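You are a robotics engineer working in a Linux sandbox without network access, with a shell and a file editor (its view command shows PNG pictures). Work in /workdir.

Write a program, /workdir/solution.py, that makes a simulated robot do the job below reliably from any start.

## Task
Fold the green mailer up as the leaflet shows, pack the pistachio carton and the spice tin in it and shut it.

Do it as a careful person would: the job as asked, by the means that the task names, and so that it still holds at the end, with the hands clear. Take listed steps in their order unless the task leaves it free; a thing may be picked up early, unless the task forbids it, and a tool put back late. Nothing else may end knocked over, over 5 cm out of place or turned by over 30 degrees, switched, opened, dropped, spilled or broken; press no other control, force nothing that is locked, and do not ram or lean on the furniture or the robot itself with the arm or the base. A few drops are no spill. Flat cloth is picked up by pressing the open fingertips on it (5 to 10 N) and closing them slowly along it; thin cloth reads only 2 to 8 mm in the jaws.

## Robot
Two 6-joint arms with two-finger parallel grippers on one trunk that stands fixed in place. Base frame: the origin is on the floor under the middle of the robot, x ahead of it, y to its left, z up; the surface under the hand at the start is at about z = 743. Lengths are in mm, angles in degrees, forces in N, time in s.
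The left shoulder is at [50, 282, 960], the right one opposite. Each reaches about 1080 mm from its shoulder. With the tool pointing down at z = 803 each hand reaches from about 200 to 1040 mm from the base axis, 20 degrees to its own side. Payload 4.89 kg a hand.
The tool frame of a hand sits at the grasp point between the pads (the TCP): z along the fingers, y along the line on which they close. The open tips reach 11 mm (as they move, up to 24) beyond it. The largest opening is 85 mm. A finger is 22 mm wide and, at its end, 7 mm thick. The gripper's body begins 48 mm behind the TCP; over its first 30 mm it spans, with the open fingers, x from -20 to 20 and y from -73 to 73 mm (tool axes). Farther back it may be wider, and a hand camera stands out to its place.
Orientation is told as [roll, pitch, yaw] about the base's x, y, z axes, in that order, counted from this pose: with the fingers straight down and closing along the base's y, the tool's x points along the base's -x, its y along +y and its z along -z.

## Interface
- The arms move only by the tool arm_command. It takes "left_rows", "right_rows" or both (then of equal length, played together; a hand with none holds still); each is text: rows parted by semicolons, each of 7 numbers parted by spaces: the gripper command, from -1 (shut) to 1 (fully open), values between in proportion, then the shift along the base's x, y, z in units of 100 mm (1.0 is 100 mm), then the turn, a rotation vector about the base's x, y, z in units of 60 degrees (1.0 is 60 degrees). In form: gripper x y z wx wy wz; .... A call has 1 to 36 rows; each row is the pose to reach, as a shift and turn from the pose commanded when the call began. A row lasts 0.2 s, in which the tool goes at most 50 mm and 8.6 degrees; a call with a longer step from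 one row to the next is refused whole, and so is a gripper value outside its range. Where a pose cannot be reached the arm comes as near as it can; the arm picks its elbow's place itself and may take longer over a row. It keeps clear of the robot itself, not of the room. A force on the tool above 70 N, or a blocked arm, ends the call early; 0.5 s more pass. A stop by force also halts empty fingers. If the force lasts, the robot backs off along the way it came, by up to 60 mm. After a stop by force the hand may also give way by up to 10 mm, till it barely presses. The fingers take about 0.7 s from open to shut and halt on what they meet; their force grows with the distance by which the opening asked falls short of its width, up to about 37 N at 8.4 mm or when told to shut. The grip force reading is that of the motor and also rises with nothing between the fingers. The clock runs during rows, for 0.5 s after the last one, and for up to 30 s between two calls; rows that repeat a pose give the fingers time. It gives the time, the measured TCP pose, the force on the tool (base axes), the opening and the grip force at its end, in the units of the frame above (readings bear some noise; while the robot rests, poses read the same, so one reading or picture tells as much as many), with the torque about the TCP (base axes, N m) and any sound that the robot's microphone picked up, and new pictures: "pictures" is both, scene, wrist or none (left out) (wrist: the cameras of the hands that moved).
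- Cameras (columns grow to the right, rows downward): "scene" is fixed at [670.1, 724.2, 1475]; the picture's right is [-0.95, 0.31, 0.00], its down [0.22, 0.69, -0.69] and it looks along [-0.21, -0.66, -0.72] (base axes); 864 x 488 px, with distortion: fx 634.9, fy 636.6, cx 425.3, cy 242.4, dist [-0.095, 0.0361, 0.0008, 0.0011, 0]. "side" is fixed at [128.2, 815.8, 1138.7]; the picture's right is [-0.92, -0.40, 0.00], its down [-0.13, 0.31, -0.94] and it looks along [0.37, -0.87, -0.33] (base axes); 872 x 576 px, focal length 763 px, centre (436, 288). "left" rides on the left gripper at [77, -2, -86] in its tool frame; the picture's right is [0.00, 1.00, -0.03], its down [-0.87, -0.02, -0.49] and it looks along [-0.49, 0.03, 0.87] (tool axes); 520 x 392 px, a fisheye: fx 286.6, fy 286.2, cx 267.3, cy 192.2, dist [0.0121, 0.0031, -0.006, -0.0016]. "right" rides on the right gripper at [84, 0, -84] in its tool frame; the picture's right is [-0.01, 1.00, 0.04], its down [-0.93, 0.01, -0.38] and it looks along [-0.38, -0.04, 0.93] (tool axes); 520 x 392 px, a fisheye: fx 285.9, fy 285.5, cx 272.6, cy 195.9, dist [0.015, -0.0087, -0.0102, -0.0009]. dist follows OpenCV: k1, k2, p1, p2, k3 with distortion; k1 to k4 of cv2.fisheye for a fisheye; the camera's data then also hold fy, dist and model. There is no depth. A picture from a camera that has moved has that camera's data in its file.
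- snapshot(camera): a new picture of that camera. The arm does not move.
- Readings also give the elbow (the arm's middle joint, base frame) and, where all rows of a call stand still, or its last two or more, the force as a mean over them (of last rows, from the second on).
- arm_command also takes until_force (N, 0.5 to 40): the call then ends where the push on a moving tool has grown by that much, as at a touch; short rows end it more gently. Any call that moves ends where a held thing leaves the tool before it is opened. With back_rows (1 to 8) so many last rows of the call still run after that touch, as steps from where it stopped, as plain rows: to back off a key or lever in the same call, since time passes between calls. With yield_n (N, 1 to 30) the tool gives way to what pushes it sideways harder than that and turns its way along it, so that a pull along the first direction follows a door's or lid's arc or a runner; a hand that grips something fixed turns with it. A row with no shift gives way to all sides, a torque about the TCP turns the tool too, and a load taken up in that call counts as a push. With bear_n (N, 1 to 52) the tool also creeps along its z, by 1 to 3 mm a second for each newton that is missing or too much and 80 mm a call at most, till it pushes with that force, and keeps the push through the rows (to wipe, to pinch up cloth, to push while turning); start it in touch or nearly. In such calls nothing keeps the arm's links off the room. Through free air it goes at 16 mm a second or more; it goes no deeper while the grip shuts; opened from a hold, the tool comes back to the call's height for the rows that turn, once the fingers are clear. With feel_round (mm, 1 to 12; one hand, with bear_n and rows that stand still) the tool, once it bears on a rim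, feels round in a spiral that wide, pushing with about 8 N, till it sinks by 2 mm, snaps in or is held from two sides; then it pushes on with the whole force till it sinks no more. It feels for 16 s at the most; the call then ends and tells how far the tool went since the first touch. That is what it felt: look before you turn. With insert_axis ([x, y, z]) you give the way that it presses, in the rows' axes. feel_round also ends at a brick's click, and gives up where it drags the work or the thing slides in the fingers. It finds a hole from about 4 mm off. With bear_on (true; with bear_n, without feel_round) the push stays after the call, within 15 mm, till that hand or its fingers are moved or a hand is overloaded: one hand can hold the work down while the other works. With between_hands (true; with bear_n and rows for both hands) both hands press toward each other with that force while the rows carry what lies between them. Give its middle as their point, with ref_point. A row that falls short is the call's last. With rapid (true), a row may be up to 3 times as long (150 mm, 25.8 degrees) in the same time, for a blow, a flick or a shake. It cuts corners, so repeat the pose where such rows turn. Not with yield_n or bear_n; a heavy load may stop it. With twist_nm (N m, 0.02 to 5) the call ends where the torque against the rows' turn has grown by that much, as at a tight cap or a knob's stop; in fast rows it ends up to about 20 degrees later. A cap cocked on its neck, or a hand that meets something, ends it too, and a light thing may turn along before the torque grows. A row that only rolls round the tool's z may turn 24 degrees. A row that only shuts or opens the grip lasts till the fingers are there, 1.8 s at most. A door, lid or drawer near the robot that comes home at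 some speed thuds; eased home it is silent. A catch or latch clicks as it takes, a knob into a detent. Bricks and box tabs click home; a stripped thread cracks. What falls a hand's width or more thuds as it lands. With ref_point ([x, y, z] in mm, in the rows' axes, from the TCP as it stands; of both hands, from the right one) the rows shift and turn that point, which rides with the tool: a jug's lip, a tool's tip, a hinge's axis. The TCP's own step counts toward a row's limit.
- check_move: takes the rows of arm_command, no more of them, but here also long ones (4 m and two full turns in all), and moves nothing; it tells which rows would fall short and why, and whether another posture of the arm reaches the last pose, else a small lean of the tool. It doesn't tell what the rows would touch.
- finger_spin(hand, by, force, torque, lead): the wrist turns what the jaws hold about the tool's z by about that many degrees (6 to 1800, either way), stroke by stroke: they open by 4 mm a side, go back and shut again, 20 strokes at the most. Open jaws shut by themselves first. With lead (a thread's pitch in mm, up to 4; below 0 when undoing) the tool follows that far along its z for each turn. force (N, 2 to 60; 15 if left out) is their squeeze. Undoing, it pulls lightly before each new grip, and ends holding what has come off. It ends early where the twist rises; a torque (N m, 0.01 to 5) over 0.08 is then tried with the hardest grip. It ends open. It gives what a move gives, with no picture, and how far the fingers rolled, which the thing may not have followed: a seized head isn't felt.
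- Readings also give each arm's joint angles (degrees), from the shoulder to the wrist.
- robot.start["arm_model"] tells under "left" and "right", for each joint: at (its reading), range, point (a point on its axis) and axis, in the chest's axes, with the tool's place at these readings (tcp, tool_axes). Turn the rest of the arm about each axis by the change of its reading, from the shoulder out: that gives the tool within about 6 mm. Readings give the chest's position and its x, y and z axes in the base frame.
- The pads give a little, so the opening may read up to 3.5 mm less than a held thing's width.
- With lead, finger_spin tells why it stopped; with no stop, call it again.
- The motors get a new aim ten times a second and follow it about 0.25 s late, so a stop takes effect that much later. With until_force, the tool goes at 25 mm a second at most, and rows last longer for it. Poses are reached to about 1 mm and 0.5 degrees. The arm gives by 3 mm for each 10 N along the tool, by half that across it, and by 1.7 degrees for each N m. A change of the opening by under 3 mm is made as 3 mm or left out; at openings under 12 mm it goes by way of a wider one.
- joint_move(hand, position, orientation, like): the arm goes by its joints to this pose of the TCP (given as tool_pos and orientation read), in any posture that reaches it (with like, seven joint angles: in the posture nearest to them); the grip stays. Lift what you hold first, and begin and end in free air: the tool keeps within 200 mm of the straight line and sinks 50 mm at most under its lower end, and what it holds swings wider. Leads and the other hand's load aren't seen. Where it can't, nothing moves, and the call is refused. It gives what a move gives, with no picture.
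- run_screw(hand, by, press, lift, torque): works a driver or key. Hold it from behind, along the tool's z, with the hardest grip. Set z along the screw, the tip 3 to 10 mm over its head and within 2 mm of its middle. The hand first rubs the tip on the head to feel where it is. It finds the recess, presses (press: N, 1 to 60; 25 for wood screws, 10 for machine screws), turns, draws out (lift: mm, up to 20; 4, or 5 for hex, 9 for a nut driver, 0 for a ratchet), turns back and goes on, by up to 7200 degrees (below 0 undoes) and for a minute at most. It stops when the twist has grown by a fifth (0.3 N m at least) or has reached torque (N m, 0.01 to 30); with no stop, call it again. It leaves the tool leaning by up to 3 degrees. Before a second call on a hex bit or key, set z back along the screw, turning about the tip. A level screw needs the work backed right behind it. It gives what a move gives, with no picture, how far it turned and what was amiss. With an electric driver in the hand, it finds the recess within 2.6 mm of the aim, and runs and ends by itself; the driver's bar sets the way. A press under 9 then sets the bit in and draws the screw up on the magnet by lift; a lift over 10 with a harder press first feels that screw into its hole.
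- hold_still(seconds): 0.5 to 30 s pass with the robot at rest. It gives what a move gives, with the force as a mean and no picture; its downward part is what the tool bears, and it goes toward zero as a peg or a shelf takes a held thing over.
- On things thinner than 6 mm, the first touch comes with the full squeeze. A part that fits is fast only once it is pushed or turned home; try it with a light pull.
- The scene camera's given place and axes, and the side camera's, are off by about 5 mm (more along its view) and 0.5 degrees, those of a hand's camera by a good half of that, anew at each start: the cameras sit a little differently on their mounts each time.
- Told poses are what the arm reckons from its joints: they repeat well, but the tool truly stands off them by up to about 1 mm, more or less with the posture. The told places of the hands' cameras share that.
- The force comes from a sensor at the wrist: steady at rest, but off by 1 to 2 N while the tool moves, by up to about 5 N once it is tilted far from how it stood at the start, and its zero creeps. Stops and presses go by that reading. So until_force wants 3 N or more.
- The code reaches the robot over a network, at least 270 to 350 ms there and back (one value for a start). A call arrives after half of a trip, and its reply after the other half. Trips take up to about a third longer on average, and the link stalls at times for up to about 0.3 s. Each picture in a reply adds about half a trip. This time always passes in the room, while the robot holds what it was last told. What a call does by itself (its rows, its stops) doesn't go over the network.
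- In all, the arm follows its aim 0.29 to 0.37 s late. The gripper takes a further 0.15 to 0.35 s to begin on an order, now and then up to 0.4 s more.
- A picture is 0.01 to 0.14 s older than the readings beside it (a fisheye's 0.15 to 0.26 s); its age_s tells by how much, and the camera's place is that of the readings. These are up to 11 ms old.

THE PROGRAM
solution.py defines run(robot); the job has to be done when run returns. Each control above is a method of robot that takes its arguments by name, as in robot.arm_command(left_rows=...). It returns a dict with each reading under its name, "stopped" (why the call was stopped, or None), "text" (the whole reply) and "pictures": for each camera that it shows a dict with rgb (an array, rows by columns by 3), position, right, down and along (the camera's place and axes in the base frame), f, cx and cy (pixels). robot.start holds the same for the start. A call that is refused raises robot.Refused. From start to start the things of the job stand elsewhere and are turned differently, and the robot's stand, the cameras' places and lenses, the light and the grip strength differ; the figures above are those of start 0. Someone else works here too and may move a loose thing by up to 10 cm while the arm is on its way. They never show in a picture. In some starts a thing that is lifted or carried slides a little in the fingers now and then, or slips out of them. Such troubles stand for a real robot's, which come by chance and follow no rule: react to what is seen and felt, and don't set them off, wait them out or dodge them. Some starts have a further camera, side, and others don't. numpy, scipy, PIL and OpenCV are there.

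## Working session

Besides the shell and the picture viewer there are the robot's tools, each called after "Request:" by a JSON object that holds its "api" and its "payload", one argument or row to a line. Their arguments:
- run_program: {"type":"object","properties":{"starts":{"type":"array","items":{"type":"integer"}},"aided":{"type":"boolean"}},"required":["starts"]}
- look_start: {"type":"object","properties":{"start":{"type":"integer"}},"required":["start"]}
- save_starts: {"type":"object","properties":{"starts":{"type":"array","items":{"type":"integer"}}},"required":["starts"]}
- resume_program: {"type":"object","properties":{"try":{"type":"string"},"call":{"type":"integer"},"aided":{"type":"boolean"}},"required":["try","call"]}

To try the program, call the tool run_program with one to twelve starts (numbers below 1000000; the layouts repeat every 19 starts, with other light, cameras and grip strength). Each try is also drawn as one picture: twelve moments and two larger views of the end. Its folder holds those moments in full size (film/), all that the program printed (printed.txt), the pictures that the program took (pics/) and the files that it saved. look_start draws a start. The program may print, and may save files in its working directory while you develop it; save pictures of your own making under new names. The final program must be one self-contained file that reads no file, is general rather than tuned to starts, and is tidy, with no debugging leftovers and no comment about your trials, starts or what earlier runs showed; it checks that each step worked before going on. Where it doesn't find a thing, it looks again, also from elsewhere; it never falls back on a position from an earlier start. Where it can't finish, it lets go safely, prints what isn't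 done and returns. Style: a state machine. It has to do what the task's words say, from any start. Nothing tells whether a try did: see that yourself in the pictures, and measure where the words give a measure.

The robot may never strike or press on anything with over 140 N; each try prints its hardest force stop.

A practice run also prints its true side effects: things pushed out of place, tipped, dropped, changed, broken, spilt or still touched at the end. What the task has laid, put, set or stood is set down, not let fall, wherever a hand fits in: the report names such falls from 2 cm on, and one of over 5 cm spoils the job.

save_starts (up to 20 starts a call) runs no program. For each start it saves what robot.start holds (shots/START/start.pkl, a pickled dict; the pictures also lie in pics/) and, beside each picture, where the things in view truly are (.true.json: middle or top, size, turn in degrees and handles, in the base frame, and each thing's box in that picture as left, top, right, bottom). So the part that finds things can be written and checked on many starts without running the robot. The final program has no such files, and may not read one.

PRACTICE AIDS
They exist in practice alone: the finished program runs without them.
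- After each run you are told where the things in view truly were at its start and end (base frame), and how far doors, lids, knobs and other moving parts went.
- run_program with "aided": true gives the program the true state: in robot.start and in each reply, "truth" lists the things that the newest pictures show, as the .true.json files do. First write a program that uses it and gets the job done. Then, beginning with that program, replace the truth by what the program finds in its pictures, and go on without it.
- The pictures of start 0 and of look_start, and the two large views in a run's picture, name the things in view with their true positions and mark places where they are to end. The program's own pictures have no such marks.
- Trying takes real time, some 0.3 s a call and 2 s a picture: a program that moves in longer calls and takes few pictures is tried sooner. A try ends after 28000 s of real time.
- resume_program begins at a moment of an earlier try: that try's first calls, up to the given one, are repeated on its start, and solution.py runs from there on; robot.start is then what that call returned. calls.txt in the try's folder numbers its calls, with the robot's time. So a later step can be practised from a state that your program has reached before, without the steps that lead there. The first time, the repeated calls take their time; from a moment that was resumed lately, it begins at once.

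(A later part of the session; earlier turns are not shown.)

```bash
cd /workdir && wc -l src/*.py && cat src/a_head.py src/b_model.py src/c_arms.py
```

```text
   57 src/a_head.py
   80 src/b_model.py
  164 src/c_arms.py
  315 src/d_eyes.py
  441 src/e_job.py
  318 src/f_states.py
 1375 total
"""Folds the green mailer, packs the pistachio carton and the spice tin in it and shuts it."""
import re

import cv2
import numpy as np
from scipy import ndimage, optimize
from scipy.spatial.transform import Rotation

X, Y, Z = np.eye(3)
DOWN = np.diag([-1.0, 1.0, -1.0])
RIGHT, LEFT = 1, -1
NAME = {RIGHT: "right", LEFT: "left"}
CARTON, TIN = "pistachio carton", "spice tin"


class Failed(Exception):
    """A step did not work."""


def turn(axis, degrees):
    return Rotation.from_rotvec(np.asarray(axis, float) * degrees, degrees=True).as_matrix()


def turn_vector(matrix):
    return Rotation.from_matrix(matrix).as_rotvec(degrees=True)


def unit(degrees):
    return np.array([np.cos(np.radians(degrees)), np.sin(np.radians(degrees))])


def wrap(degrees, period=360.0):
    return (degrees + period / 2) % period - period / 2


def steps(first, last, size):
    return np.linspace(first, last, max(2, int(np.ceil(abs(last - first) / size)) + 1))


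class Frame:
    """A frame on the table top, turned by yaw about the base's z."""

    def __init__(self, origin, yaw):
        self.origin = np.array(origin, float)
        self.yaw = float(yaw)
        self.axes = turn(Z, yaw)

    def to_base(self, points):
        return np.asarray(points, float) @ self.axes.T + self.origin

    def from_base(self, points):
        return (np.asarray(points, float) - self.origin) @ self.axes

    def moved(self, x=0.0, y=0.0, yaw=0.0, z=0.0):
        return Frame(self.to_base([x, y, z]), self.yaw + yaw)


# ---------------------------------------------------------------------------------------------
# The mailer. Its frame lies on the table under the middle of its floor, with y toward the lid.
# ---------------------------------------------------------------------------------------------

HALF_LENGTH, HALF_DEPTH, WALL, LID, FLAP = 93.2, 56.5, 61.0, 109.4, 56.0
CARD, MID = 3.0, 1.5


def rectangle(x0, x1, y0, y1):
    return [(x0, y0), (x1, y0), (x1, y1), (x0, y1)]


def cut_pattern():
    """For each panel of the flat blank: its parent, a point on its crease, that crease's axis, its outline."""
    flap = [(77.5, 227), (77.5, 263), (75, 273), (68, 280.5), (58, 283)]
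    ear = np.array([(90, 59.5), (140, 59.5), (142, 62), (142, 100), (118, 113), (90, 115)])
    wing = [(82, 121), (92, 123), (104, 129), (118, 142), (128, 156), (135, 168), (135, 202), (82, 221)]
    panels = {
        "floor": (None, (0, 56.5), -X, rectangle(-93.2, 93.2, -56.5, 56.5)),
        "front": ("floor", (0, -56.5), -X, rectangle(-90, 90, -117, -56.5)),
        "back": ("floor", (0, 56.5), X, rectangle(-90, 90, 56.5, 117.6)),
        "lid": ("back", (0, 117.6), X, rectangle(-82, 82, 117.6, 227)),
        "flap": ("lid", (0, 227), X, flap + [(-x, y) for x, y in flap[::-1]]),
    }
    for side, name in NAME.items():
        for panel, parent, x, outline in (
                ("front ear", "front", 90, ear * [1, -1]),
                ("back ear", "back", 90, ear),
                ("wing", "lid", 82, wing),
                ("outer", "floor", 93.2, rectangle(93.2, 154.3, -58, 58)),
                ("top", name + " outer", 154.3, rectangle(154.3, 161.1, -54, 54)),
                ("inner", name + " top", 161.1, [(161.1, -54), (221, -51), (221, 51), (161.1, 54)])):
            panels[name + " " + panel] = (parent, (side * x, 0), -side * Y, np.array(outline) * [side, 1])
    return panels


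def along_outline(outline, spacing):
    corners = np.array(outline, float)
    points = []
    for a, b in zip(corners, np.roll(corners, -1, axis=0)):
        count = max(1, round(np.linalg.norm(b - a) / spacing))
        points += [a + (b - a) * (index + 0.5) / count for index in range(count)]
    return points


def at_heights(points, *heights):
    return np.array([(*point, height) for height in heights for point in points])


PANELS = cut_pattern()
CREASES = list(PANELS)[1:]
CORNERS = {name: at_heights(panel[3], 0, CARD) for name, panel in PANELS.items()}
EDGES = {name: at_heights(along_outline(panel[3], 5), 0, CARD) for name, panel in PANELS.items()}


def frame_of(shape):
    """A shape holds the mailer's x, y, z and yaw and the angle of each panel.

    The angles of the floor and the back wall count from the table, since the blank can tip back.
    """
    return Frame([shape["x"], shape["y"], shape["z"]], shape["yaw"])


def panel_places(shape):
    """For each panel, the axes and shift that take its points from the flat blank to the base frame."""
    frame = frame_of(shape)
    places = {}
    angles = shape | {"back": shape["back"] + shape["floor"]}
    bends = turn([PANELS[name][2] * angles[name] for name in PANELS], 1)
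    for name, bend in zip(PANELS, bends):
        axes, shift = places.get(PANELS[name][0], (frame.axes, frame.origin))
        hinge = np.array([*PANELS[name][1], MID])
        places[name] = (axes @ bend, axes @ (hinge - bend @ hinge) + shift)
    return places


def placed(places, points):
    return [points[name] @ axes.T + shift for name, (axes, shift) in places.items()]


# ---------------------------------------------------------------------------------------------
# The arms
# ---------------------------------------------------------------------------------------------

PAD_HALF_WIDTH, PAD_THICKNESS = 10.5, 6.3
FINGER_CORNERS = np.array([[PAD_HALF_WIDTH, PAD_THICKNESS, 0], [7.5, 12.5, -7]])
GIVE_DOWN, GIVE_ACROSS = 0.32, 0.37  # mm for each newton at the fingertips


def pose(x, y, z, camera=-90.0, out=0.0, back=0.0, grip=0.0):
    """A hand's pose in a frame on the table; for the left hand, x and all angles are mirrored.

    x, y, z is the point between the fingertips, camera the bearing of the hand's camera, out and
    back how far the wrist leans toward +x and +y, and grip the opening.
    """
    return np.array([x, y, z, camera, out, back, grip], float)


def shifted(start, x=0.0, y=0.0, z=0.0, grip=None):
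    result = start + [x, y, z, 0, 0, 0, 0]
    if grip is not None:
        result[6] = grip
    return result


def tool_axes(camera, out, back):
    return turn([-back, out, 0], 1) @ turn(Z, camera + 180) @ DOWN


def tool_angles(axes):
    wrist = -axes[:, 2]
    aside = np.hypot(wrist[0], wrist[1]) + 1e-9
    out, back = wrist[:2] / aside * np.degrees(np.arctan2(aside, wrist[2]))
    upright = turn([back, -out, 0], 1) @ axes
    return wrap(np.degrees(np.arctan2(upright[1, 0], upright[0, 0])) + 70) - 70, out, back


def tip_reach(grip):
    """How far the fingertips stand beyond the TCP; the fingers swing on 57.5 mm links."""
    return np.sqrt(57.5 ** 2 - (grip / 2 - 5.7) ** 2) - 33.0


def touching(point, normal, camera=-90.0, out=0.0, back=0.0):
    """The pose in which the shut fingertips, beside the point, just touch a plane.

    The normal points from the fingers into the plane.
    """
    normal = np.asarray(normal, float)
    x, y, z = normal @ tool_axes(camera, out, back)
    return pose(*(point - normal * max(FINGER_CORNERS @ [abs(x), abs(y), z])), camera, out, back)


class Arms:
    """Moves both hands along paths of poses given in self.frame."""

    def __init__(self, robot):
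        self.robot = robot
        self.reading = robot.start
        self.frame = Frame([0, 0, 0], -90)
        self.clicks = 0
        self.aim = {}
        for hand in NAME:
            self.aim[hand] = (*self.tool(hand), min(85.0, self.opening(hand)))

    def tool(self, hand):
        angles = self.reading[NAME[hand] + "_orientation"]
        axes = Rotation.from_euler("xyz", angles, degrees=True).as_matrix() @ DOWN
        return np.array(self.reading[NAME[hand] + "_tool_pos"], float), axes

    def opening(self, hand):
        return self.reading[NAME[hand] + "_grip_width"]

    def force(self, hand):
        return np.array(self.reading[NAME[hand] + "_wrist_force"]) @ self.frame.axes * [hand, 1, 1]

    def to_tool(self, hand, where, frame=None):
        frame = frame or self.frame
        axes = frame.axes @ np.diag([hand, 1, 1]) @ tool_axes(*where[3:6]) @ np.diag([1, hand, 1])
        tip = frame.to_base(where[:3] * [hand, 1, 1])
        return tip - axes[:, 2] * tip_reach(where[6]), axes, where[6]

    def to_pose(self, hand, position, axes, grip):
        tip = self.frame.from_base(position + axes[:, 2] * tip_reach(grip)) * [hand, 1, 1]
        axes = np.diag([hand, 1, 1]) @ self.frame.axes.T @ axes @ np.diag([1, hand, 1])
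        return pose(*tip, *tool_angles(axes), grip)

    def at(self, hand):
        """Where the hand is."""
        return self.to_pose(hand, *self.tool(hand), self.opening(hand))

    def sent(self, hand):
        """Where the hand was told to be."""
        return self.to_pose(hand, *self.aim[hand])

    def settle(self, *hands):
        """Takes the measured poses of hands in free air as their commanded ones."""
        self.reading = self.robot.hold_still(seconds=0.5)
        for hand in hands:
            self.aim[hand] = (*self.tool(hand), self.aim[hand][2])

    def swing(self, hand, where):
        """Goes to a pose by the joints, where the straight way is barred."""
        position, axes, _ = self.to_tool(hand, where)
        angles = Rotation.from_matrix(axes @ DOWN).as_euler("xyz", degrees=True)
        self.robot.joint_move(hand=NAME[hand], position=position.tolist(), orientation=angles.tolist())
        self.settle(hand)

    def move(self, hand, *path, **options):
        return self.move_both({hand: path}, **options)

    def move_both(self, paths, speed=200.0, carrying=False, leeway=8.0, **options):
        """Runs the hands' paths together, pose by pose. Returns whether until_force ended them."""
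        rows, stuck = self.sample(paths, speed), 0
        while rows and stuck < 6:
            part = [{hand: self.to_tool(hand, where) for hand, where in row.items()} for row in rows[:24]]
            texts = {NAME[hand] + "_rows": "; ".join(self.row_text(hand, row[hand]) for row in part)
                     for hand in part[0]}
            self.reading = self.robot.arm_command(**texts, **options)
            self.clicks += self.reading["text"].count("click")
            stopped = self.reading["stopped"] or ""
            short = re.search(r"out of reach.*?rows? (\d+)", self.reading["text"])
            ended = re.search(r"row (\d+)", stopped) or short
            done = min(int(ended[1]), len(part)) if ended else len(part)
            self.aim.update(part[done - 1])
            rest = {hand: [row[hand] for row in rows[done - bool(stopped):]] for hand in part[0]}
            if stopped:
                # A stop takes the push off the resting hand too, so its pose is given again.
                rest = {hand: [self.sent(hand)] for hand in NAME} | rest
            for hand in rest if stopped or short else ():
                self.aim[hand] = (*self.tool(hand), self.aim[hand][2])
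            if "as much as was asked" in stopped:
                return True
            if stopped and (carrying or "left the tool" not in stopped):
                raise Failed(stopped)
            rows, stuck = self.sample(rest, speed), stuck + bool(ended)
        if max(abs(self.sent(hand) - path[-1])[:3].max() for hand, path in paths.items()) > leeway:
            raise Failed("a hand does not reach its place")
        return False

    def sample(self, paths, speed):
        rows = []
        here = {hand: self.sent(hand) for hand in paths}
        for index in range(max(len(path) for path in paths.values())):
            there = {hand: path[min(index, len(path) - 1)] for hand, path in paths.items()}
            count = 1.0
            for hand in paths:
                change = there[hand] - here[hand]
                pace = min(speed, 90.0) if there[hand][2] < 50 else speed
                count = max(count, np.linalg.norm(change[:3]) / (0.2 * pace),
                            (abs(change[3]) + np.linalg.norm(change[4:6])) / 8.3,
                            abs(change[6]) / (0.2 * min(speed, 100.0)))
            count = int(np.ceil(count - 1e-6))
            rows += [{hand: here[hand] + share * (there[hand] - here[hand]) for hand in paths}
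                     for share in np.arange(1, count + 1) / count]
            here = there
        return rows

    def row_text(self, hand, target):
        position, axes, grip = target
        shift = (position - self.aim[hand][0]) / 100
        twist = turn_vector(axes @ self.aim[hand][1].T) / 60
        return " ".join("%.5f" % value for value in (np.clip(grip / 42.5 - 1, -1, 1), *shift, *twist))
```

```bash
cd /workdir && cat src/d_eyes.py
```

```text
# ---------------------------------------------------------------------------------------------
# The cameras
# ---------------------------------------------------------------------------------------------

NOMINAL_TABLE, ITEM_HEIGHT = 743.0, 16.0
MOUNT = ("right", "down", "along", "pitch", "yaw", "roll", "bleed")
MOUNT_DOUBT = (3.0, 3.0, 3.0, 0.3, 0.3, 0.3, 0.5)


def sample(image, pixels):
    pixels = np.asarray(pixels, np.float32)
    if pixels.ndim == 2:
        return sample(image, pixels[None])[0]
    return cv2.remap(image, pixels, None, cv2.INTER_LINEAR, borderMode=cv2.BORDER_REPLICATE)


def disc(radius):
    return cv2.getStructuringElement(cv2.MORPH_ELLIPSE, (2 * round(radius) + 1,) * 2)


def signed_distance(mask):
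    """Distance from the mask's edge, positive outside, stacked with its gradient."""
    inside = cv2.distanceTransform(mask, cv2.DIST_L2, 5)
    outside = cv2.distanceTransform(1 - mask, cv2.DIST_L2, 5)
    distance = cv2.GaussianBlur(np.where(mask, 0.5 - inside, outside - 0.5), (0, 0), 1.0)
    down, right = np.gradient(cv2.GaussianBlur(distance, (0, 0), 2.5))
    return np.dstack([distance, right, down])


def greenness(rgb):
    red, green, blue = np.moveaxis(rgb, -1, 0)
    return (green - np.maximum(red, 0.92 * blue)) / (green + red + 12)


def redness(rgb):
    red, green, _ = np.moveaxis(rgb, -1, 0)
    return (red - green) / (green + red + 30)


def rosiness(rgb):
    red, green, blue = np.moveaxis(rgb, -1, 0)
    return (red + 0.35 * blue - 1.35 * green) / (green + red + 40)


def paleness(rgb):
    return 0.3 * np.log(rgb[..., 0] + rgb[..., 2] + 20)


def carton_look(x, y, boxed):
    """The carton from above, as (colour measure, expected pattern, where it applies)."""
    top, around = (abs(x) < 43) & (abs(y) < 26.5), (abs(x) < 53) & (abs(y) < 35)
    band, title = top & (y < -9.5), (abs(x) < 36) & (abs(y - 3) < 5)
    return [(paleness, top - 0.4 * band, around) if boxed else (greenness, band + 0.3 * top, around),
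            (paleness, -1.0 * band - 0.4 * title, (abs(x) < 40) & (abs(y) < 24))]


def tin_look(x, y, boxed):
    radius = np.hypot(x, y)
    return [(rosiness, np.interp(radius, [12, 20, 25, 33], [0.7, 1, 1, 0]), radius < (40 if boxed else 48))]


LOOKS = {CARTON: carton_look, TIN: tin_look}


def correlation(image, pattern, where):
    """Normalised correlation, which stays low where the image has little contrast."""
    mean = (where / where.sum()).astype(np.float32)
    kernel = (mean * (pattern - pattern[where].mean()) / pattern[where].std()).astype(np.float32)
    variance = cv2.filter2D(image ** 2, -1, mean) - cv2.filter2D(image, -1, mean) ** 2
    return cv2.filter2D(image, -1, kernel) / np.sqrt(np.maximum(variance, 0) + 0.015 ** 2)


class View:
    """A picture, enlarged to twice its size, with the green card marked in it."""

    def __init__(self, camera, picture, tool=None):
        self.camera, self.picture, self.tool = camera, picture, tool
        self.position = np.array(picture["position"], float)
        self.axes = np.array([picture["right"], picture["down"], picture["along"]], float).T
        rgb = cv2.GaussianBlur(np.asarray(picture["rgb"], np.float32), (0, 0), 0.7)
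        self.rgb = cv2.resize(rgb, None, fx=2, fy=2)
        self.green = self.green_mask()
        self.distance = signed_distance(self.green)

    def green_mask(self):
        rough = cv2.morphologyEx((greenness(self.rgb) > 0.06).astype(np.uint8), cv2.MORPH_OPEN, disc(2))
        chroma = self.rgb[..., 1] - np.maximum(0.85 * self.rgb[..., 0], 0.8 * self.rgb[..., 2])
        half_way = (cv2.dilate(chroma, disc(6)) + cv2.erode(chroma, disc(6))) / 2
        mask = cv2.erode(rough, disc(2)) | (cv2.dilate(rough, disc(4)) & (chroma > half_way))
        return cv2.morphologyEx(mask, cv2.MORPH_CLOSE, disc(3))

    def project(self, points, mounts):
        offset = np.array([mounts.get((self.camera, key), 0.0) for key in MOUNT])
        local = (points - self.position) @ self.axes - offset[:3]
        x, y, z = np.moveaxis(local - np.cross(np.radians(offset[3:6]), local), -1, 0)
        k = self.picture.get("dist")
        if self.picture.get("model") == "fisheye":
            radius = np.hypot(x, y) + 1e-9
            angle = np.arctan2(radius, z)
            scale = angle * np.polyval([*k[::-1], 1], np.minimum(angle, 1.15) ** 2) / radius
            x, y = x * scale, y * scale
        else:
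            x, y = x / np.maximum(z, 1), y / np.maximum(z, 1)
            if k is not None:
                square = np.minimum(x * x + y * y, 1.0)
                scale = np.polyval([k[4], k[1], k[0], 1], square) + 2 * (k[2] * y + k[3] * x) * (square < 1)
                x, y = x * scale + k[3] * square, y * scale + k[2] * square
        focal = [self.picture["f"], self.picture.get("fy") or self.picture["f"]]
        return 2 * (np.stack([x, y], -1) * focal + [self.picture["cx"], self.picture["cy"]]) + 0.5

    def shows(self, points, pixels):
        """Whether the points lie in the picture and clear of the camera's own open fingers."""
        rays = points - self.position
        inside = np.all((pixels > 8) & (pixels < np.array(self.green.shape[::-1]) - 8), axis=-1)
        inside &= rays @ self.axes[:, 2] > 0.52 * np.linalg.norm(rays, axis=-1)
        if self.tool is None:
            return inside
        origin, rays = (self.position - self.tool[0]) @ self.tool[1], rays @ self.tool[1]
        _, y, z = np.moveaxis(origin + rays * (12 - origin[0]) / np.minimum(rays[..., :1], -1e-3), -1, 0)
        return inside & (z > np.where((abs(y) > 29) & (abs(y) < 85), 17, -42))

    def facing(self, places):
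        """Which of the panels' edge points border a face that is seen, and not just edge on."""
        rays = [self.position - points for points in placed(places, EDGES)]
        return np.concatenate([np.sign(EDGES[name][:, 2] - MID) * (ray @ axes[:, 2]) > 0.25 * np.linalg.norm(ray, axis=1)
                               for ray, (name, (axes, _)) in zip(rays, places.items())])

    def faces(self, places, mounts):
        """The outline, in pixels, of the face that each panel turns to the camera."""
        corners = placed(places, CORNERS)
        halves = [np.split(points, 2)[int(axes[:, 2] @ (self.position - points[0]) > 0)]
                  for points, (axes, _) in zip(corners, places.values())]
        return np.split(self.project(np.vstack(halves), mounts), np.cumsum([len(half) for half in halves])[:-1])

    def silhouette(self, places, mounts, shrink=1):
        mask = np.zeros_like(self.green[::shrink, ::shrink])
        for outline in self.faces(places, mounts):
            cv2.fillPoly(mask, [np.round(outline * 16 / shrink).astype(np.int32)], 1, shift=4)
        return mask


class Plan:
    """A level grid of points in a frame, on which pictures are laid out as if seen from above."""

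    def __init__(self, frame, xs, ys, pitch, height=0.0):
        x, y = np.meshgrid(np.arange(*xs, pitch), np.arange(*ys, pitch))
        self.local = np.dstack([x, y, np.full(x.shape, float(height))])
        self.points = frame.to_base(self.local)
        self.pitch, self.height = pitch, height

    def colours(self, view, mounts):
        pixels = view.project(self.points, mounts)
        return sample(view.rgb, pixels), view.shows(self.points, pixels)


class Eyes:
    """Keeps the estimate of the mailer's shape and of how the cameras sit on their mounts."""

    def __init__(self):
        self.shape = dict.fromkeys(["x", "y", "yaw", *PANELS], 0.0) | {"z": NOMINAL_TABLE}
        self.mounts = {}

    def find_blank(self, views):
        """Searches the whole table for the flat blank. Returns how well it matches, up to 1."""
        plan = Plan(Frame([0, 0, self.shape["z"]], 0), (100, 1200), (-850, 850), 5, CARD)
        green, seen = np.zeros((2, *plan.points.shape[:2]), bool)
        for view in views:
            rgb, shown = plan.colours(view, self.mounts)
            green |= shown & (greenness(rgb) > 0.06)
            seen |= shown & (redness(rgb) > 0.02)
        votes = np.where(green, 1.0 - 0.5 * seen, -1.0 * seen).astype(np.float32)
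        best = (-1.0,)
        for yaw in range(-270, 90, 4):
            blank = np.zeros((131, 131), np.uint8)
            for panel in PANELS.values():
                outline = np.array(panel[3]) @ turn(Z, yaw)[:2, :2].T / plan.pitch + 65
                cv2.fillPoly(blank, [np.round(outline).astype(np.int32)], 1)
            template = 2 * blank.astype(np.float32) - cv2.dilate(blank, disc(6))
            _, match, _, (column, row) = cv2.minMaxLoc(cv2.filter2D(votes, -1, template / abs(template).sum()))
            best = max(best, (match, *plan.points[row, column, :2], yaw))
        self.shape.update(zip(("x", "y", "yaw"), best[1:]))
        return best[0]

    def search(self, views, ranges):
        """Tries the given values of the shape, one name after the other, for the best cover of green."""
        votes = [2.0 * view.green[::4, ::4] - 1 for view in views]

        def cover(shape):
            places = panel_places(shape)
            return sum(vote[view.silhouette(places, self.mounts, 4) > 0].sum() for view, vote in zip(views, votes))

        expected = dict(self.shape)
        for _ in range(3):
            before = dict(self.shape)
            for name, values in ranges.items():
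                self.shape[name] = max([self.shape[name], *values], key=lambda value: (
                    cover(self.shape | {name: value}) - 0.4 * abs(value - expected[name])))
            if self.shape == before:
                break

    def fit(self, views, doubts):
        """Moves the model's outline onto the edge of the green.

        doubts names the values of the shape and of the mounts that may change, and by about how
        much. Returns the share of the outline that lies on such an edge.
        """
        names, scale = list(doubts), np.array(list(doubts.values()))
        start = np.array([(self.shape | self.mounts).get(name, 0.0) for name in names])
        change = np.zeros(len(names))

        def model(trial):
            values = self.shape | self.mounts | dict(zip(names, start + trial * scale))
            places = panel_places(values)
            return values, places, np.vstack(placed(places, EDGES))

        for tolerance in (24, 16, 10, 7, 5, 4, 3, 3, 3):
            values, places, points = model(change)
            nudged = [model(change + 0.01 * step) for step in np.eye(len(names))]
            normal, gradient, matched = np.eye(len(names)), change.copy(), []
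            for view in views:
                pixels = view.project(points, values)
                outline = cv2.morphologyEx(view.silhouette(places, values), cv2.MORPH_CLOSE, disc(5))
                own = sample(signed_distance(outline), pixels)
                use = view.facing(places) & view.shows(points, pixels) & (own[:, 0] > -1.5)
                if not use.any():
                    continue
                found, outward = sample(view.distance, pixels[use]), own[use, 1:]
                bleed = (view.camera, "bleed")
                error = found[:, 0] + values.get(bleed, 0.0)
                agrees = np.sum(found[:, 1:] * outward, axis=1) > 0.6
                weight = agrees * np.clip(1 - (error / tolerance) ** 2, 0, 1) ** 2 / (0.8 * tolerance) ** 2
                slopes = np.array([np.sum((view.project(moved[use], other) - pixels[use]) * outward, axis=1)
                                   + other.get(bleed, 0.0) - values.get(bleed, 0.0)
                                   for other, _, moved in nudged]) / 0.01
                normal += slopes * weight @ slopes.T
                gradient += slopes * weight @ error
                matched += list(agrees & (abs(error) < 4))
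                self.debug[view] = (pixels[use], error, weight)
            change -= np.linalg.solve(normal, gradient)
        for name, value in zip(names, start + change * scale):
            (self.shape if name in self.shape else self.mounts)[name] = value
        return np.mean(matched) if matched else 0.0

    debug = {}

    def follow(self, views, bent, reach):
        """Finds the mailer within reach of its last place, with the named creases bent anew."""
        ranges = {name: np.arange(-4, 125, 6) for name in bent}
        for name, size in (("x", reach), ("y", reach), ("yaw", reach / 3)):
            ranges[name] = self.shape[name] + steps(-size, size, size / reach * 4)
        self.search(views, ranges)
        return self.fit(views, dict.fromkeys(CREASES, 3) | dict.fromkeys([*bent, "x", "y", "yaw"], 15))

    def calibrate(self, views, height_doubt):
        """Fits the flat blank and the cameras' mounts together."""
        doubts = {"x": 30, "y": 30, "z": height_doubt, "yaw": 10}
        for view in views:
            looser = 1 if view.tool else 2
            doubts.update({(view.camera, key): looser * doubt for key, doubt in zip(MOUNT, MOUNT_DOUBT)})
        return self.fit(views, doubts)

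    def find_item(self, views, item, frame, xs, ys, height=ITEM_HEIGHT):
        """The frame of the carton or the tin within that part of the table, or None."""
        yaws = np.arange(0, 360, 12) if item == CARTON else [0]
        match, found = self.match_item(views, item, Plan(frame, xs, ys, 3, height), frame, yaws)
        yaws = np.arange(-12, 13, 2) if item == CARTON else [0]
        match, found = self.match_item(views, item, Plan(found, (-75, 75), (-60, 60), 1, height), found, yaws)
        self.item_score = match
        return found if match > 0.58 else None

    def match_item(self, views, item, plan, frame, yaws):
        ticks = np.arange(-(66 // plan.pitch), 66 // plan.pitch + 1) * plan.pitch
        grid = np.array(np.meshgrid(ticks, ticks))
        boxed = plan.height > ITEM_HEIGHT
        looks = [LOOKS[item](*np.tensordot(turn(Z, -yaw)[:2, :2], grid, 1), boxed) for yaw in yaws]
        total, count = np.zeros((len(yaws), *plan.points.shape[:2])), 0.1 * len(views) - 0.09
        for view in views:
            rgb, shown = plan.colours(view, self.mounts)
            mailer = cv2.dilate(view.silhouette(panel_places(self.shape), self.mounts), disc(3))
            mailer = sample(mailer, view.project(plan.points, self.mounts)) > 0
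            if not boxed and (shown & ~mailer).any():
                rgb[mailer] = np.median(rgb[shown & ~mailer], axis=0)
            whole = cv2.erode(shown.astype(np.uint8), disc(30 / plan.pitch))
            images = [measure(rgb) for measure, _, _ in looks[0]]
            for index, look in enumerate(looks):
                scores = [correlation(image, *part[1:]) for image, part in zip(images, look)]
                total[index] += whole * np.mean(scores, axis=0)
            count = count + whole
        score = total / count
        index, row, column = np.unravel_index(score.argmax(), score.shape)
        return score.max(), frame.moved(*plan.local[row, column, :2], yaws[index])

    def find_table_edge(self, views):
        """The frame that lies on the table's front edge, straight before the mailer, or None."""
        centre = frame_of(self.shape).origin
        best = (0.06, None)
        for yaw in np.arange(-135, -44, 1.0):
            frame = Frame(centre, yaw)
            plan = Plan(frame, (-480, 480), (-340, -95), 4)
            total = count = 0
            for view in views:
                rgb, shown = plan.colours(view, self.mounts)
                shown &= (plan.points[..., 0] > 190) & (greenness(rgb) < 0.04)
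                level = np.log(rgb + 10)
                step = np.linalg.norm(level[3:] - level[:-3], axis=2) / 1.7
                both = shown[3:] & shown[:-3] & (redness(rgb[3:]) > 0)
                total += (np.minimum(step, 0.25) * both).sum(axis=1)
                count += both.sum(axis=1)
            score = total / (count + 60)
            if score.max() > best[0]:
                best = (score.max(), frame.moved(y=plan.local[score.argmax(), 0, 1] + 1.5 * plan.pitch))
        self.edge_score = best[0]
        return best[1]
```

```bash
cd /workdir && cat src/f_states.py
```

```text
# ---------------------------------------------------------------------------------------------
# The job, as a state machine
# ---------------------------------------------------------------------------------------------

FROM_EDGE, FARTHEST_FROM_EDGE = 152.0, 285.0
FROM_SHOULDER, FROM_ROBOT = 460.0, 600.0
TRIES = 4


class Job:
    """Each state does one step, looks at the result and returns the next state."""

    def __init__(self, robot):
        self.robot = robot
        self.arms = Arms(robot)
        self.hands = Hands(self.arms)
        self.eyes = Eyes()
        self.shape = self.eyes.shape
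        self.views = []
        self.expected = {}
        self.table = self.workplace = None
        self.widths = {}
        self.tin = None
        self.tries = {}
        self.attempt = 0

    def run(self, state=None):
        state = state or self.find_mailer
        while state:
            name = state.__name__.replace("_", " ")
            self.attempt = self.tries[name] = self.tries.get(name, -1) + 1
            if self.attempt == TRIES:
                print("Not done: '%s' and the steps after it." % name)
                return
            try:
                state = state()
            except (Failed, self.robot.Refused) as trouble:
                print("%s: %s" % (name, trouble))
                self.recover()
        print("The mailer is folded, packed and shut.")

    def recover(self):
        for _ in range(2):
            try:
                self.hands.let_go()
                if self.workplace:
                    self.look()
                return
            except (Failed, self.robot.Refused) as trouble:
                print("letting go: %s" % trouble)

    # Looking -----------------------------------------------------------------------------------

    def view(self, hand=None):
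        camera = NAME.get(hand, "scene")
        picture = self.robot.snapshot(camera=camera)["pictures"][camera]
        return View(camera, picture, self.arms.tool(hand) if hand else None)

    def expect(self, angles):
        """Notes which creases the next handwork moves, and about where it leaves them."""
        self.expected = angles

    def look(self):
        """Parks the hands and finds the mailer's place and the angles of its creases anew."""
        eyes, shape = self.eyes, self.shape
        before = shape | self.expected
        for reach, where in ((16, PARK), (130, PARK + [0, -20, 60, -20, -4, -4, 0])):
            self.hands.park(where)
            self.views = [self.view(hand) for hand in NAME]
            shape.update(before)
            match = eyes.follow(self.views, self.expected, reach)
            self.looked(match)
            if match > 0.7:
                self.arms.frame = frame_of(shape)
                return
        shape.update(before)
        raise Failed("the mailer is not seen as expected")

    def require(self, condition, trouble):
        if not condition:
            raise Failed(trouble)

    def find_on_table(self, item):
        """Looks for the carton or the tin in the last views, then from farther out."""
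        area = (self.table, (-560, 520), (-40, 400))
        place = None if self.attempt else self.eyes.find_item(self.views, item, *area)
        for where in (pose(290, 20, 230, back=-5, grip=85), pose(220, 40, 280, camera=-165, grip=85)):
            if place is None:
                self.hands.park(where)
                place = self.eyes.find_item([self.view(hand) for hand in NAME], item, *area)
                self.hands.park()
        self.require(place, "the %s is not in sight" % item)
        return place

    def fetch(self, item, place):
        """Picks the carton or the tin up, after a last look from close above it. Returns the hand."""
        arms = self.arms
        hand = RIGHT if arms.frame.from_base(place.origin)[0] > 0 else LEFT
        for _ in range(3):
            arms.move(hand, shifted(on_item(hand, item, place, arms.frame), z=125, grip=85))
            arms.settle(hand)
            before, place = place, self.eyes.find_item([self.view(hand)], item, place, (-190, 190), (-190, 190))
            self.found(item, place)
            self.require(place, "the %s is not under the hand" % item)
            if np.linalg.norm(place.origin - before.origin) < 25:
                break
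        self.widths[item] = self.hands.pick_up(hand, on_item(hand, item, place, arms.frame))
        return hand

    # Making ready ------------------------------------------------------------------------------

    def find_mailer(self):
        arms, eyes = self.arms, self.eyes
        middle = np.mean([self.robot.start[name + "_tool_pos"][1] for name in NAME.values()])
        arms.frame = Frame([540 + 30 * self.attempt, middle, NOMINAL_TABLE], -90)
        self.hands.park(pose(200, -20, 300 + 30 * self.attempt, back=-12, grip=85))
        views = [self.view(LEFT), self.view(RIGHT), self.view()]
        eyes.mounts.clear()
        self.require(eyes.find_blank(views) > 0.5 and eyes.calibrate(views, 8) > 0.7, "the blank is not in sight")
        arms.frame = frame_of(self.shape)
        self.shape["z"] = np.mean([self.hands.feel_height(hand) for hand in NAME])
        for where in (pose(160, 20, 190, camera=-165, grip=85), pose(130, 10, 170, camera=-5, out=8, grip=85), PARK):
            self.hands.park(where)
            views += [self.view(hand) for hand in NAME]
        self.views = [view for view in views if view.tool]
        match = eyes.calibrate(views, 0.05)
        self.looked(match)
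        self.require(match > 0.85, "the views of the blank disagree")
        arms.frame = frame_of(self.shape)
        edge = eyes.find_table_edge(views)
        self.require(edge, "the table's front edge is not in sight")
        log("edge", edge.yaw, edge.from_base(arms.frame.origin)[1].round(), round(eyes.edge_score, 2))
        self.workplace = edge.moved(y=FROM_EDGE)
        for hand, name in NAME.items():
            shoulder = self.robot.start["arm_model"][name]["point"][0][:2]
            while np.linalg.norm(self.workplace.origin[:2] - shoulder) < FROM_SHOULDER:
                self.workplace = self.workplace.moved(x=-10 * hand)
        self.table = self.workplace.moved(y=-FROM_EDGE)
        return self.square_blank

    def make_room(self):
        """Sets the carton and the tin aside where the mailer or the fingers would run into them."""
        outline = np.vstack([*EDGES.values(), [(-252, 0, 0), (252, 0, 0)]])
        start, end = self.arms.frame, self.workplace
        swept = np.vstack([Frame(origin, yaw).to_base(outline)[:, :2] for yaw in steps(start.yaw, end.yaw, 5)
                           for origin in np.linspace(start.origin, end.origin, 4)])
        for item, radius in ((CARTON, 54), (TIN, 31)):
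            place = self.find_on_table(item)
            if np.linalg.norm(swept - place.origin[:2], axis=1).min() < radius + 6:
                hand = self.fetch(item, place)
                aside = self.table.moved(hand * (280 + radius), FROM_EDGE + 25, 90)
                self.hands.set_down(hand, on_item(hand, item, aside, self.arms.frame), 14)
                self.look()

    def bring_to_workplace(self):
        def in_place():
            x, y, _ = self.workplace.from_base(self.arms.frame.origin)
            return abs(x) < 15 and -7 < y < 15 and abs(self.shape["yaw"] - self.workplace.yaw) < 5

        self.expect({})
        self.make_room()
        for _ in range(3):
            if in_place():
                return
            self.hands.slide(touching([125, 0, CARD], -Z, camera=-30, out=8), self.workplace)
            self.shape.update(x=self.workplace.origin[0], y=self.workplace.origin[1], yaw=self.workplace.yaw)
            self.look()
        self.require(in_place(), "the mailer did not follow the hands")

    def square_blank(self):
        """Lays the blank square to the table's front edge, its lid away from the robot."""
        self.bring_to_workplace()
        return self.crease_walls

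    def move_away(self):
        """With its lid off the table, the mailer can go to where the wrists have more room."""
        place = self.table.moved(y=np.clip(FROM_ROBOT - self.table.origin[0], FROM_EDGE, FARTHEST_FROM_EDGE))
        self.workplace = Frame(place.origin, np.clip(place.yaw, -92, -76))
        self.bring_to_workplace()
        return self.fold_ears

    # Folding -----------------------------------------------------------------------------------

    def crease_walls(self):
        self.expect({"back": 18, "floor": 0, "front": 30, "lid": 0})
        hand = RIGHT if self.shape["yaw"] > -75 else LEFT
        if self.shape["back"] + self.shape["floor"] < 12:
            self.hands.crease_back_wall(hand)
        if self.shape["front"] < 18:
            self.hands.crease_front_wall(hand)
        self.look()
        self.require(self.shape["back"] + self.shape["floor"] >= 12 and self.shape["front"] >= 18, "a wall is not creased")
        return self.fold_walls

    def fold_walls(self):
        self.expect({"back": 70, "floor": 0, "front": 70, "lid": 0})
        if self.shape["back"] < 35:
            self.hands.hold_floor(RIGHT, camera=0)
            self.hands.fold_back_wall(LEFT, 8, 90, 40)
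        self.hands.hold_side_panel(RIGHT, 28)
        self.hands.fold_front_wall(LEFT, 22, 148)
        self.hands.fold_back_wall(LEFT, 22, 143, 65)
        self.look()
        self.require(min(self.shape["back"], self.shape["front"]) > 50, "a wall has sprung back")
        return self.move_away

    def fold_ears(self):
        ears = [name for name in CREASES if name.endswith("ear")]
        self.expect({"back": 75, "front": 75} | dict.fromkeys(ears, 72))
        for hand in NAME:
            self.hands.hold_side_panel(-hand, 28)
            self.hands.fold_ears(hand, 146)
        self.hands.lift(LEFT)
        self.hands.fold_front_wall(LEFT, 40, 88)
        self.hands.fold_back_wall(LEFT, 45, 95, 65)
        self.look()
        self.require(min(self.shape[name] for name in ears) > 45, "an ear has sprung back")
        return self.raise_left_side

    def raise_side(self, hand):
        outer, top, inner = (NAME[hand] + " " + panel for panel in ("outer", "top", "inner"))
        self.expect({"back": self.shape["back"], outer: 40, inner: 28})
        self.hands.hold_floor(-hand)
        if self.shape[top] + self.shape[inner] > 15 or self.hands.crease_side(hand):
            self.hands.bend_side(hand, (0, 22), (0, 60), (78, 56), (30, 26))
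        self.look()
        self.require(self.shape[outer] > 22, "the outer wall did not rise")

    def tuck_side(self, hand):
        hands, side = self.hands, NAME[hand]
        panels = [side + " " + panel for panel in ("outer", "top", "inner")]
        self.expect({name: self.shape[name] for name in ("back", "front", "right outer", *panels)})
        hands.hold_floor(-hand, camera=-55 if hand == LEFT else 0)
        hands.stand_side(hand, min(self.shape[side + " outer"], 45))
        if hand == LEFT:
            hands.square_walls(-hand)
        hands.crease_rim(hand)
        latched = hands.tuck_inner_wall(hand, loose_ears=hand == LEFT)
        if latched:
            self.shape.update(dict.fromkeys([*panels, side + " front ear", side + " back ear"], 90), front=87)
            self.expect({"back": 87, "right outer": 25} if hand == LEFT else {})
        self.look()
        self.require(latched, "the tabs did not click home")

    def raise_left_side(self):
        self.raise_side(LEFT)
        return self.raise_right_side

    def raise_right_side(self):
        self.raise_side(RIGHT)
        return self.tuck_left_side

    def tuck_left_side(self):
        self.tuck_side(LEFT)
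        return self.tuck_right_side

    def tuck_right_side(self):
        self.tuck_side(RIGHT)
        return self.pack_tin

    # Packing and shutting ----------------------------------------------------------------------

    def find_in_box(self, item, hand):
        """Looks into the box from above. Returns the item's x and y in it, or None."""
        self.arms.move(hand, pose(5, -12, 135, grip=85))
        self.arms.settle(hand)
        frame = self.arms.frame
        place = self.eyes.find_item([self.view(hand)], item, frame, (-70, 70), (-40, 40), ITEM_HEIGHT + CARD)
        self.found(item, place)
        self.look()
        return place and self.arms.frame.from_base(place.origin)[:2].tolist()

    def pack(self, item, spot_for):
        place = self.attempt and self.find_in_box(item, LEFT)
        if not place:
            hand = self.fetch(item, self.find_on_table(item))
            self.hands.set_down(hand, spot_for(hand), 88)
            place = self.find_in_box(item, hand)
        self.require(place, "the %s is not seen in the box" % item)
        return place

    def pack_tin(self):
        self.expect({})
        self.tin = self.pack(TIN, lambda hand: TIN_SPOT)
        return self.push_tin_aside

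    def push_tin_aside(self):
        x, y = self.tin
        hand = RIGHT if x > 0 else LEFT
        if abs(x) < TIN_ASIDE:
            self.hands.push_tin_aside(hand, abs(x), y, self.widths[TIN])
            self.tin = self.find_in_box(TIN, hand) or self.tin
        self.require(abs(self.tin[0]) >= TIN_ASIDE, "the tin leaves no room for the carton")
        return self.pack_carton

    def pack_carton(self):
        self.pack(CARTON, lambda hand: shifted(CARTON_SPOT, x=-17 * hand * np.sign(self.tin[0])))
        return self.crease_flap

    def crease_flap(self):
        self.expect({"lid": 4, "flap": 30})
        self.hands.hold_rim(RIGHT)
        self.hands.crease_flap(LEFT)
        self.look()
        self.require(self.shape["flap"] > 18, "the flap is not creased")
        return self.shut_lid

    def shut_lid(self):
        self.expect({"lid": 90, "flap": 90, "left wing": 90, "right wing": 90})
        self.hands.tuck_wings()
        self.hands.shut_lid(RIGHT if self.shape["y"] < -120 else LEFT)
        self.look()
        self.require(self.shape["lid"] > 85, "the lid stands open")
        return None


def run(robot):
    Job(robot).run()
```

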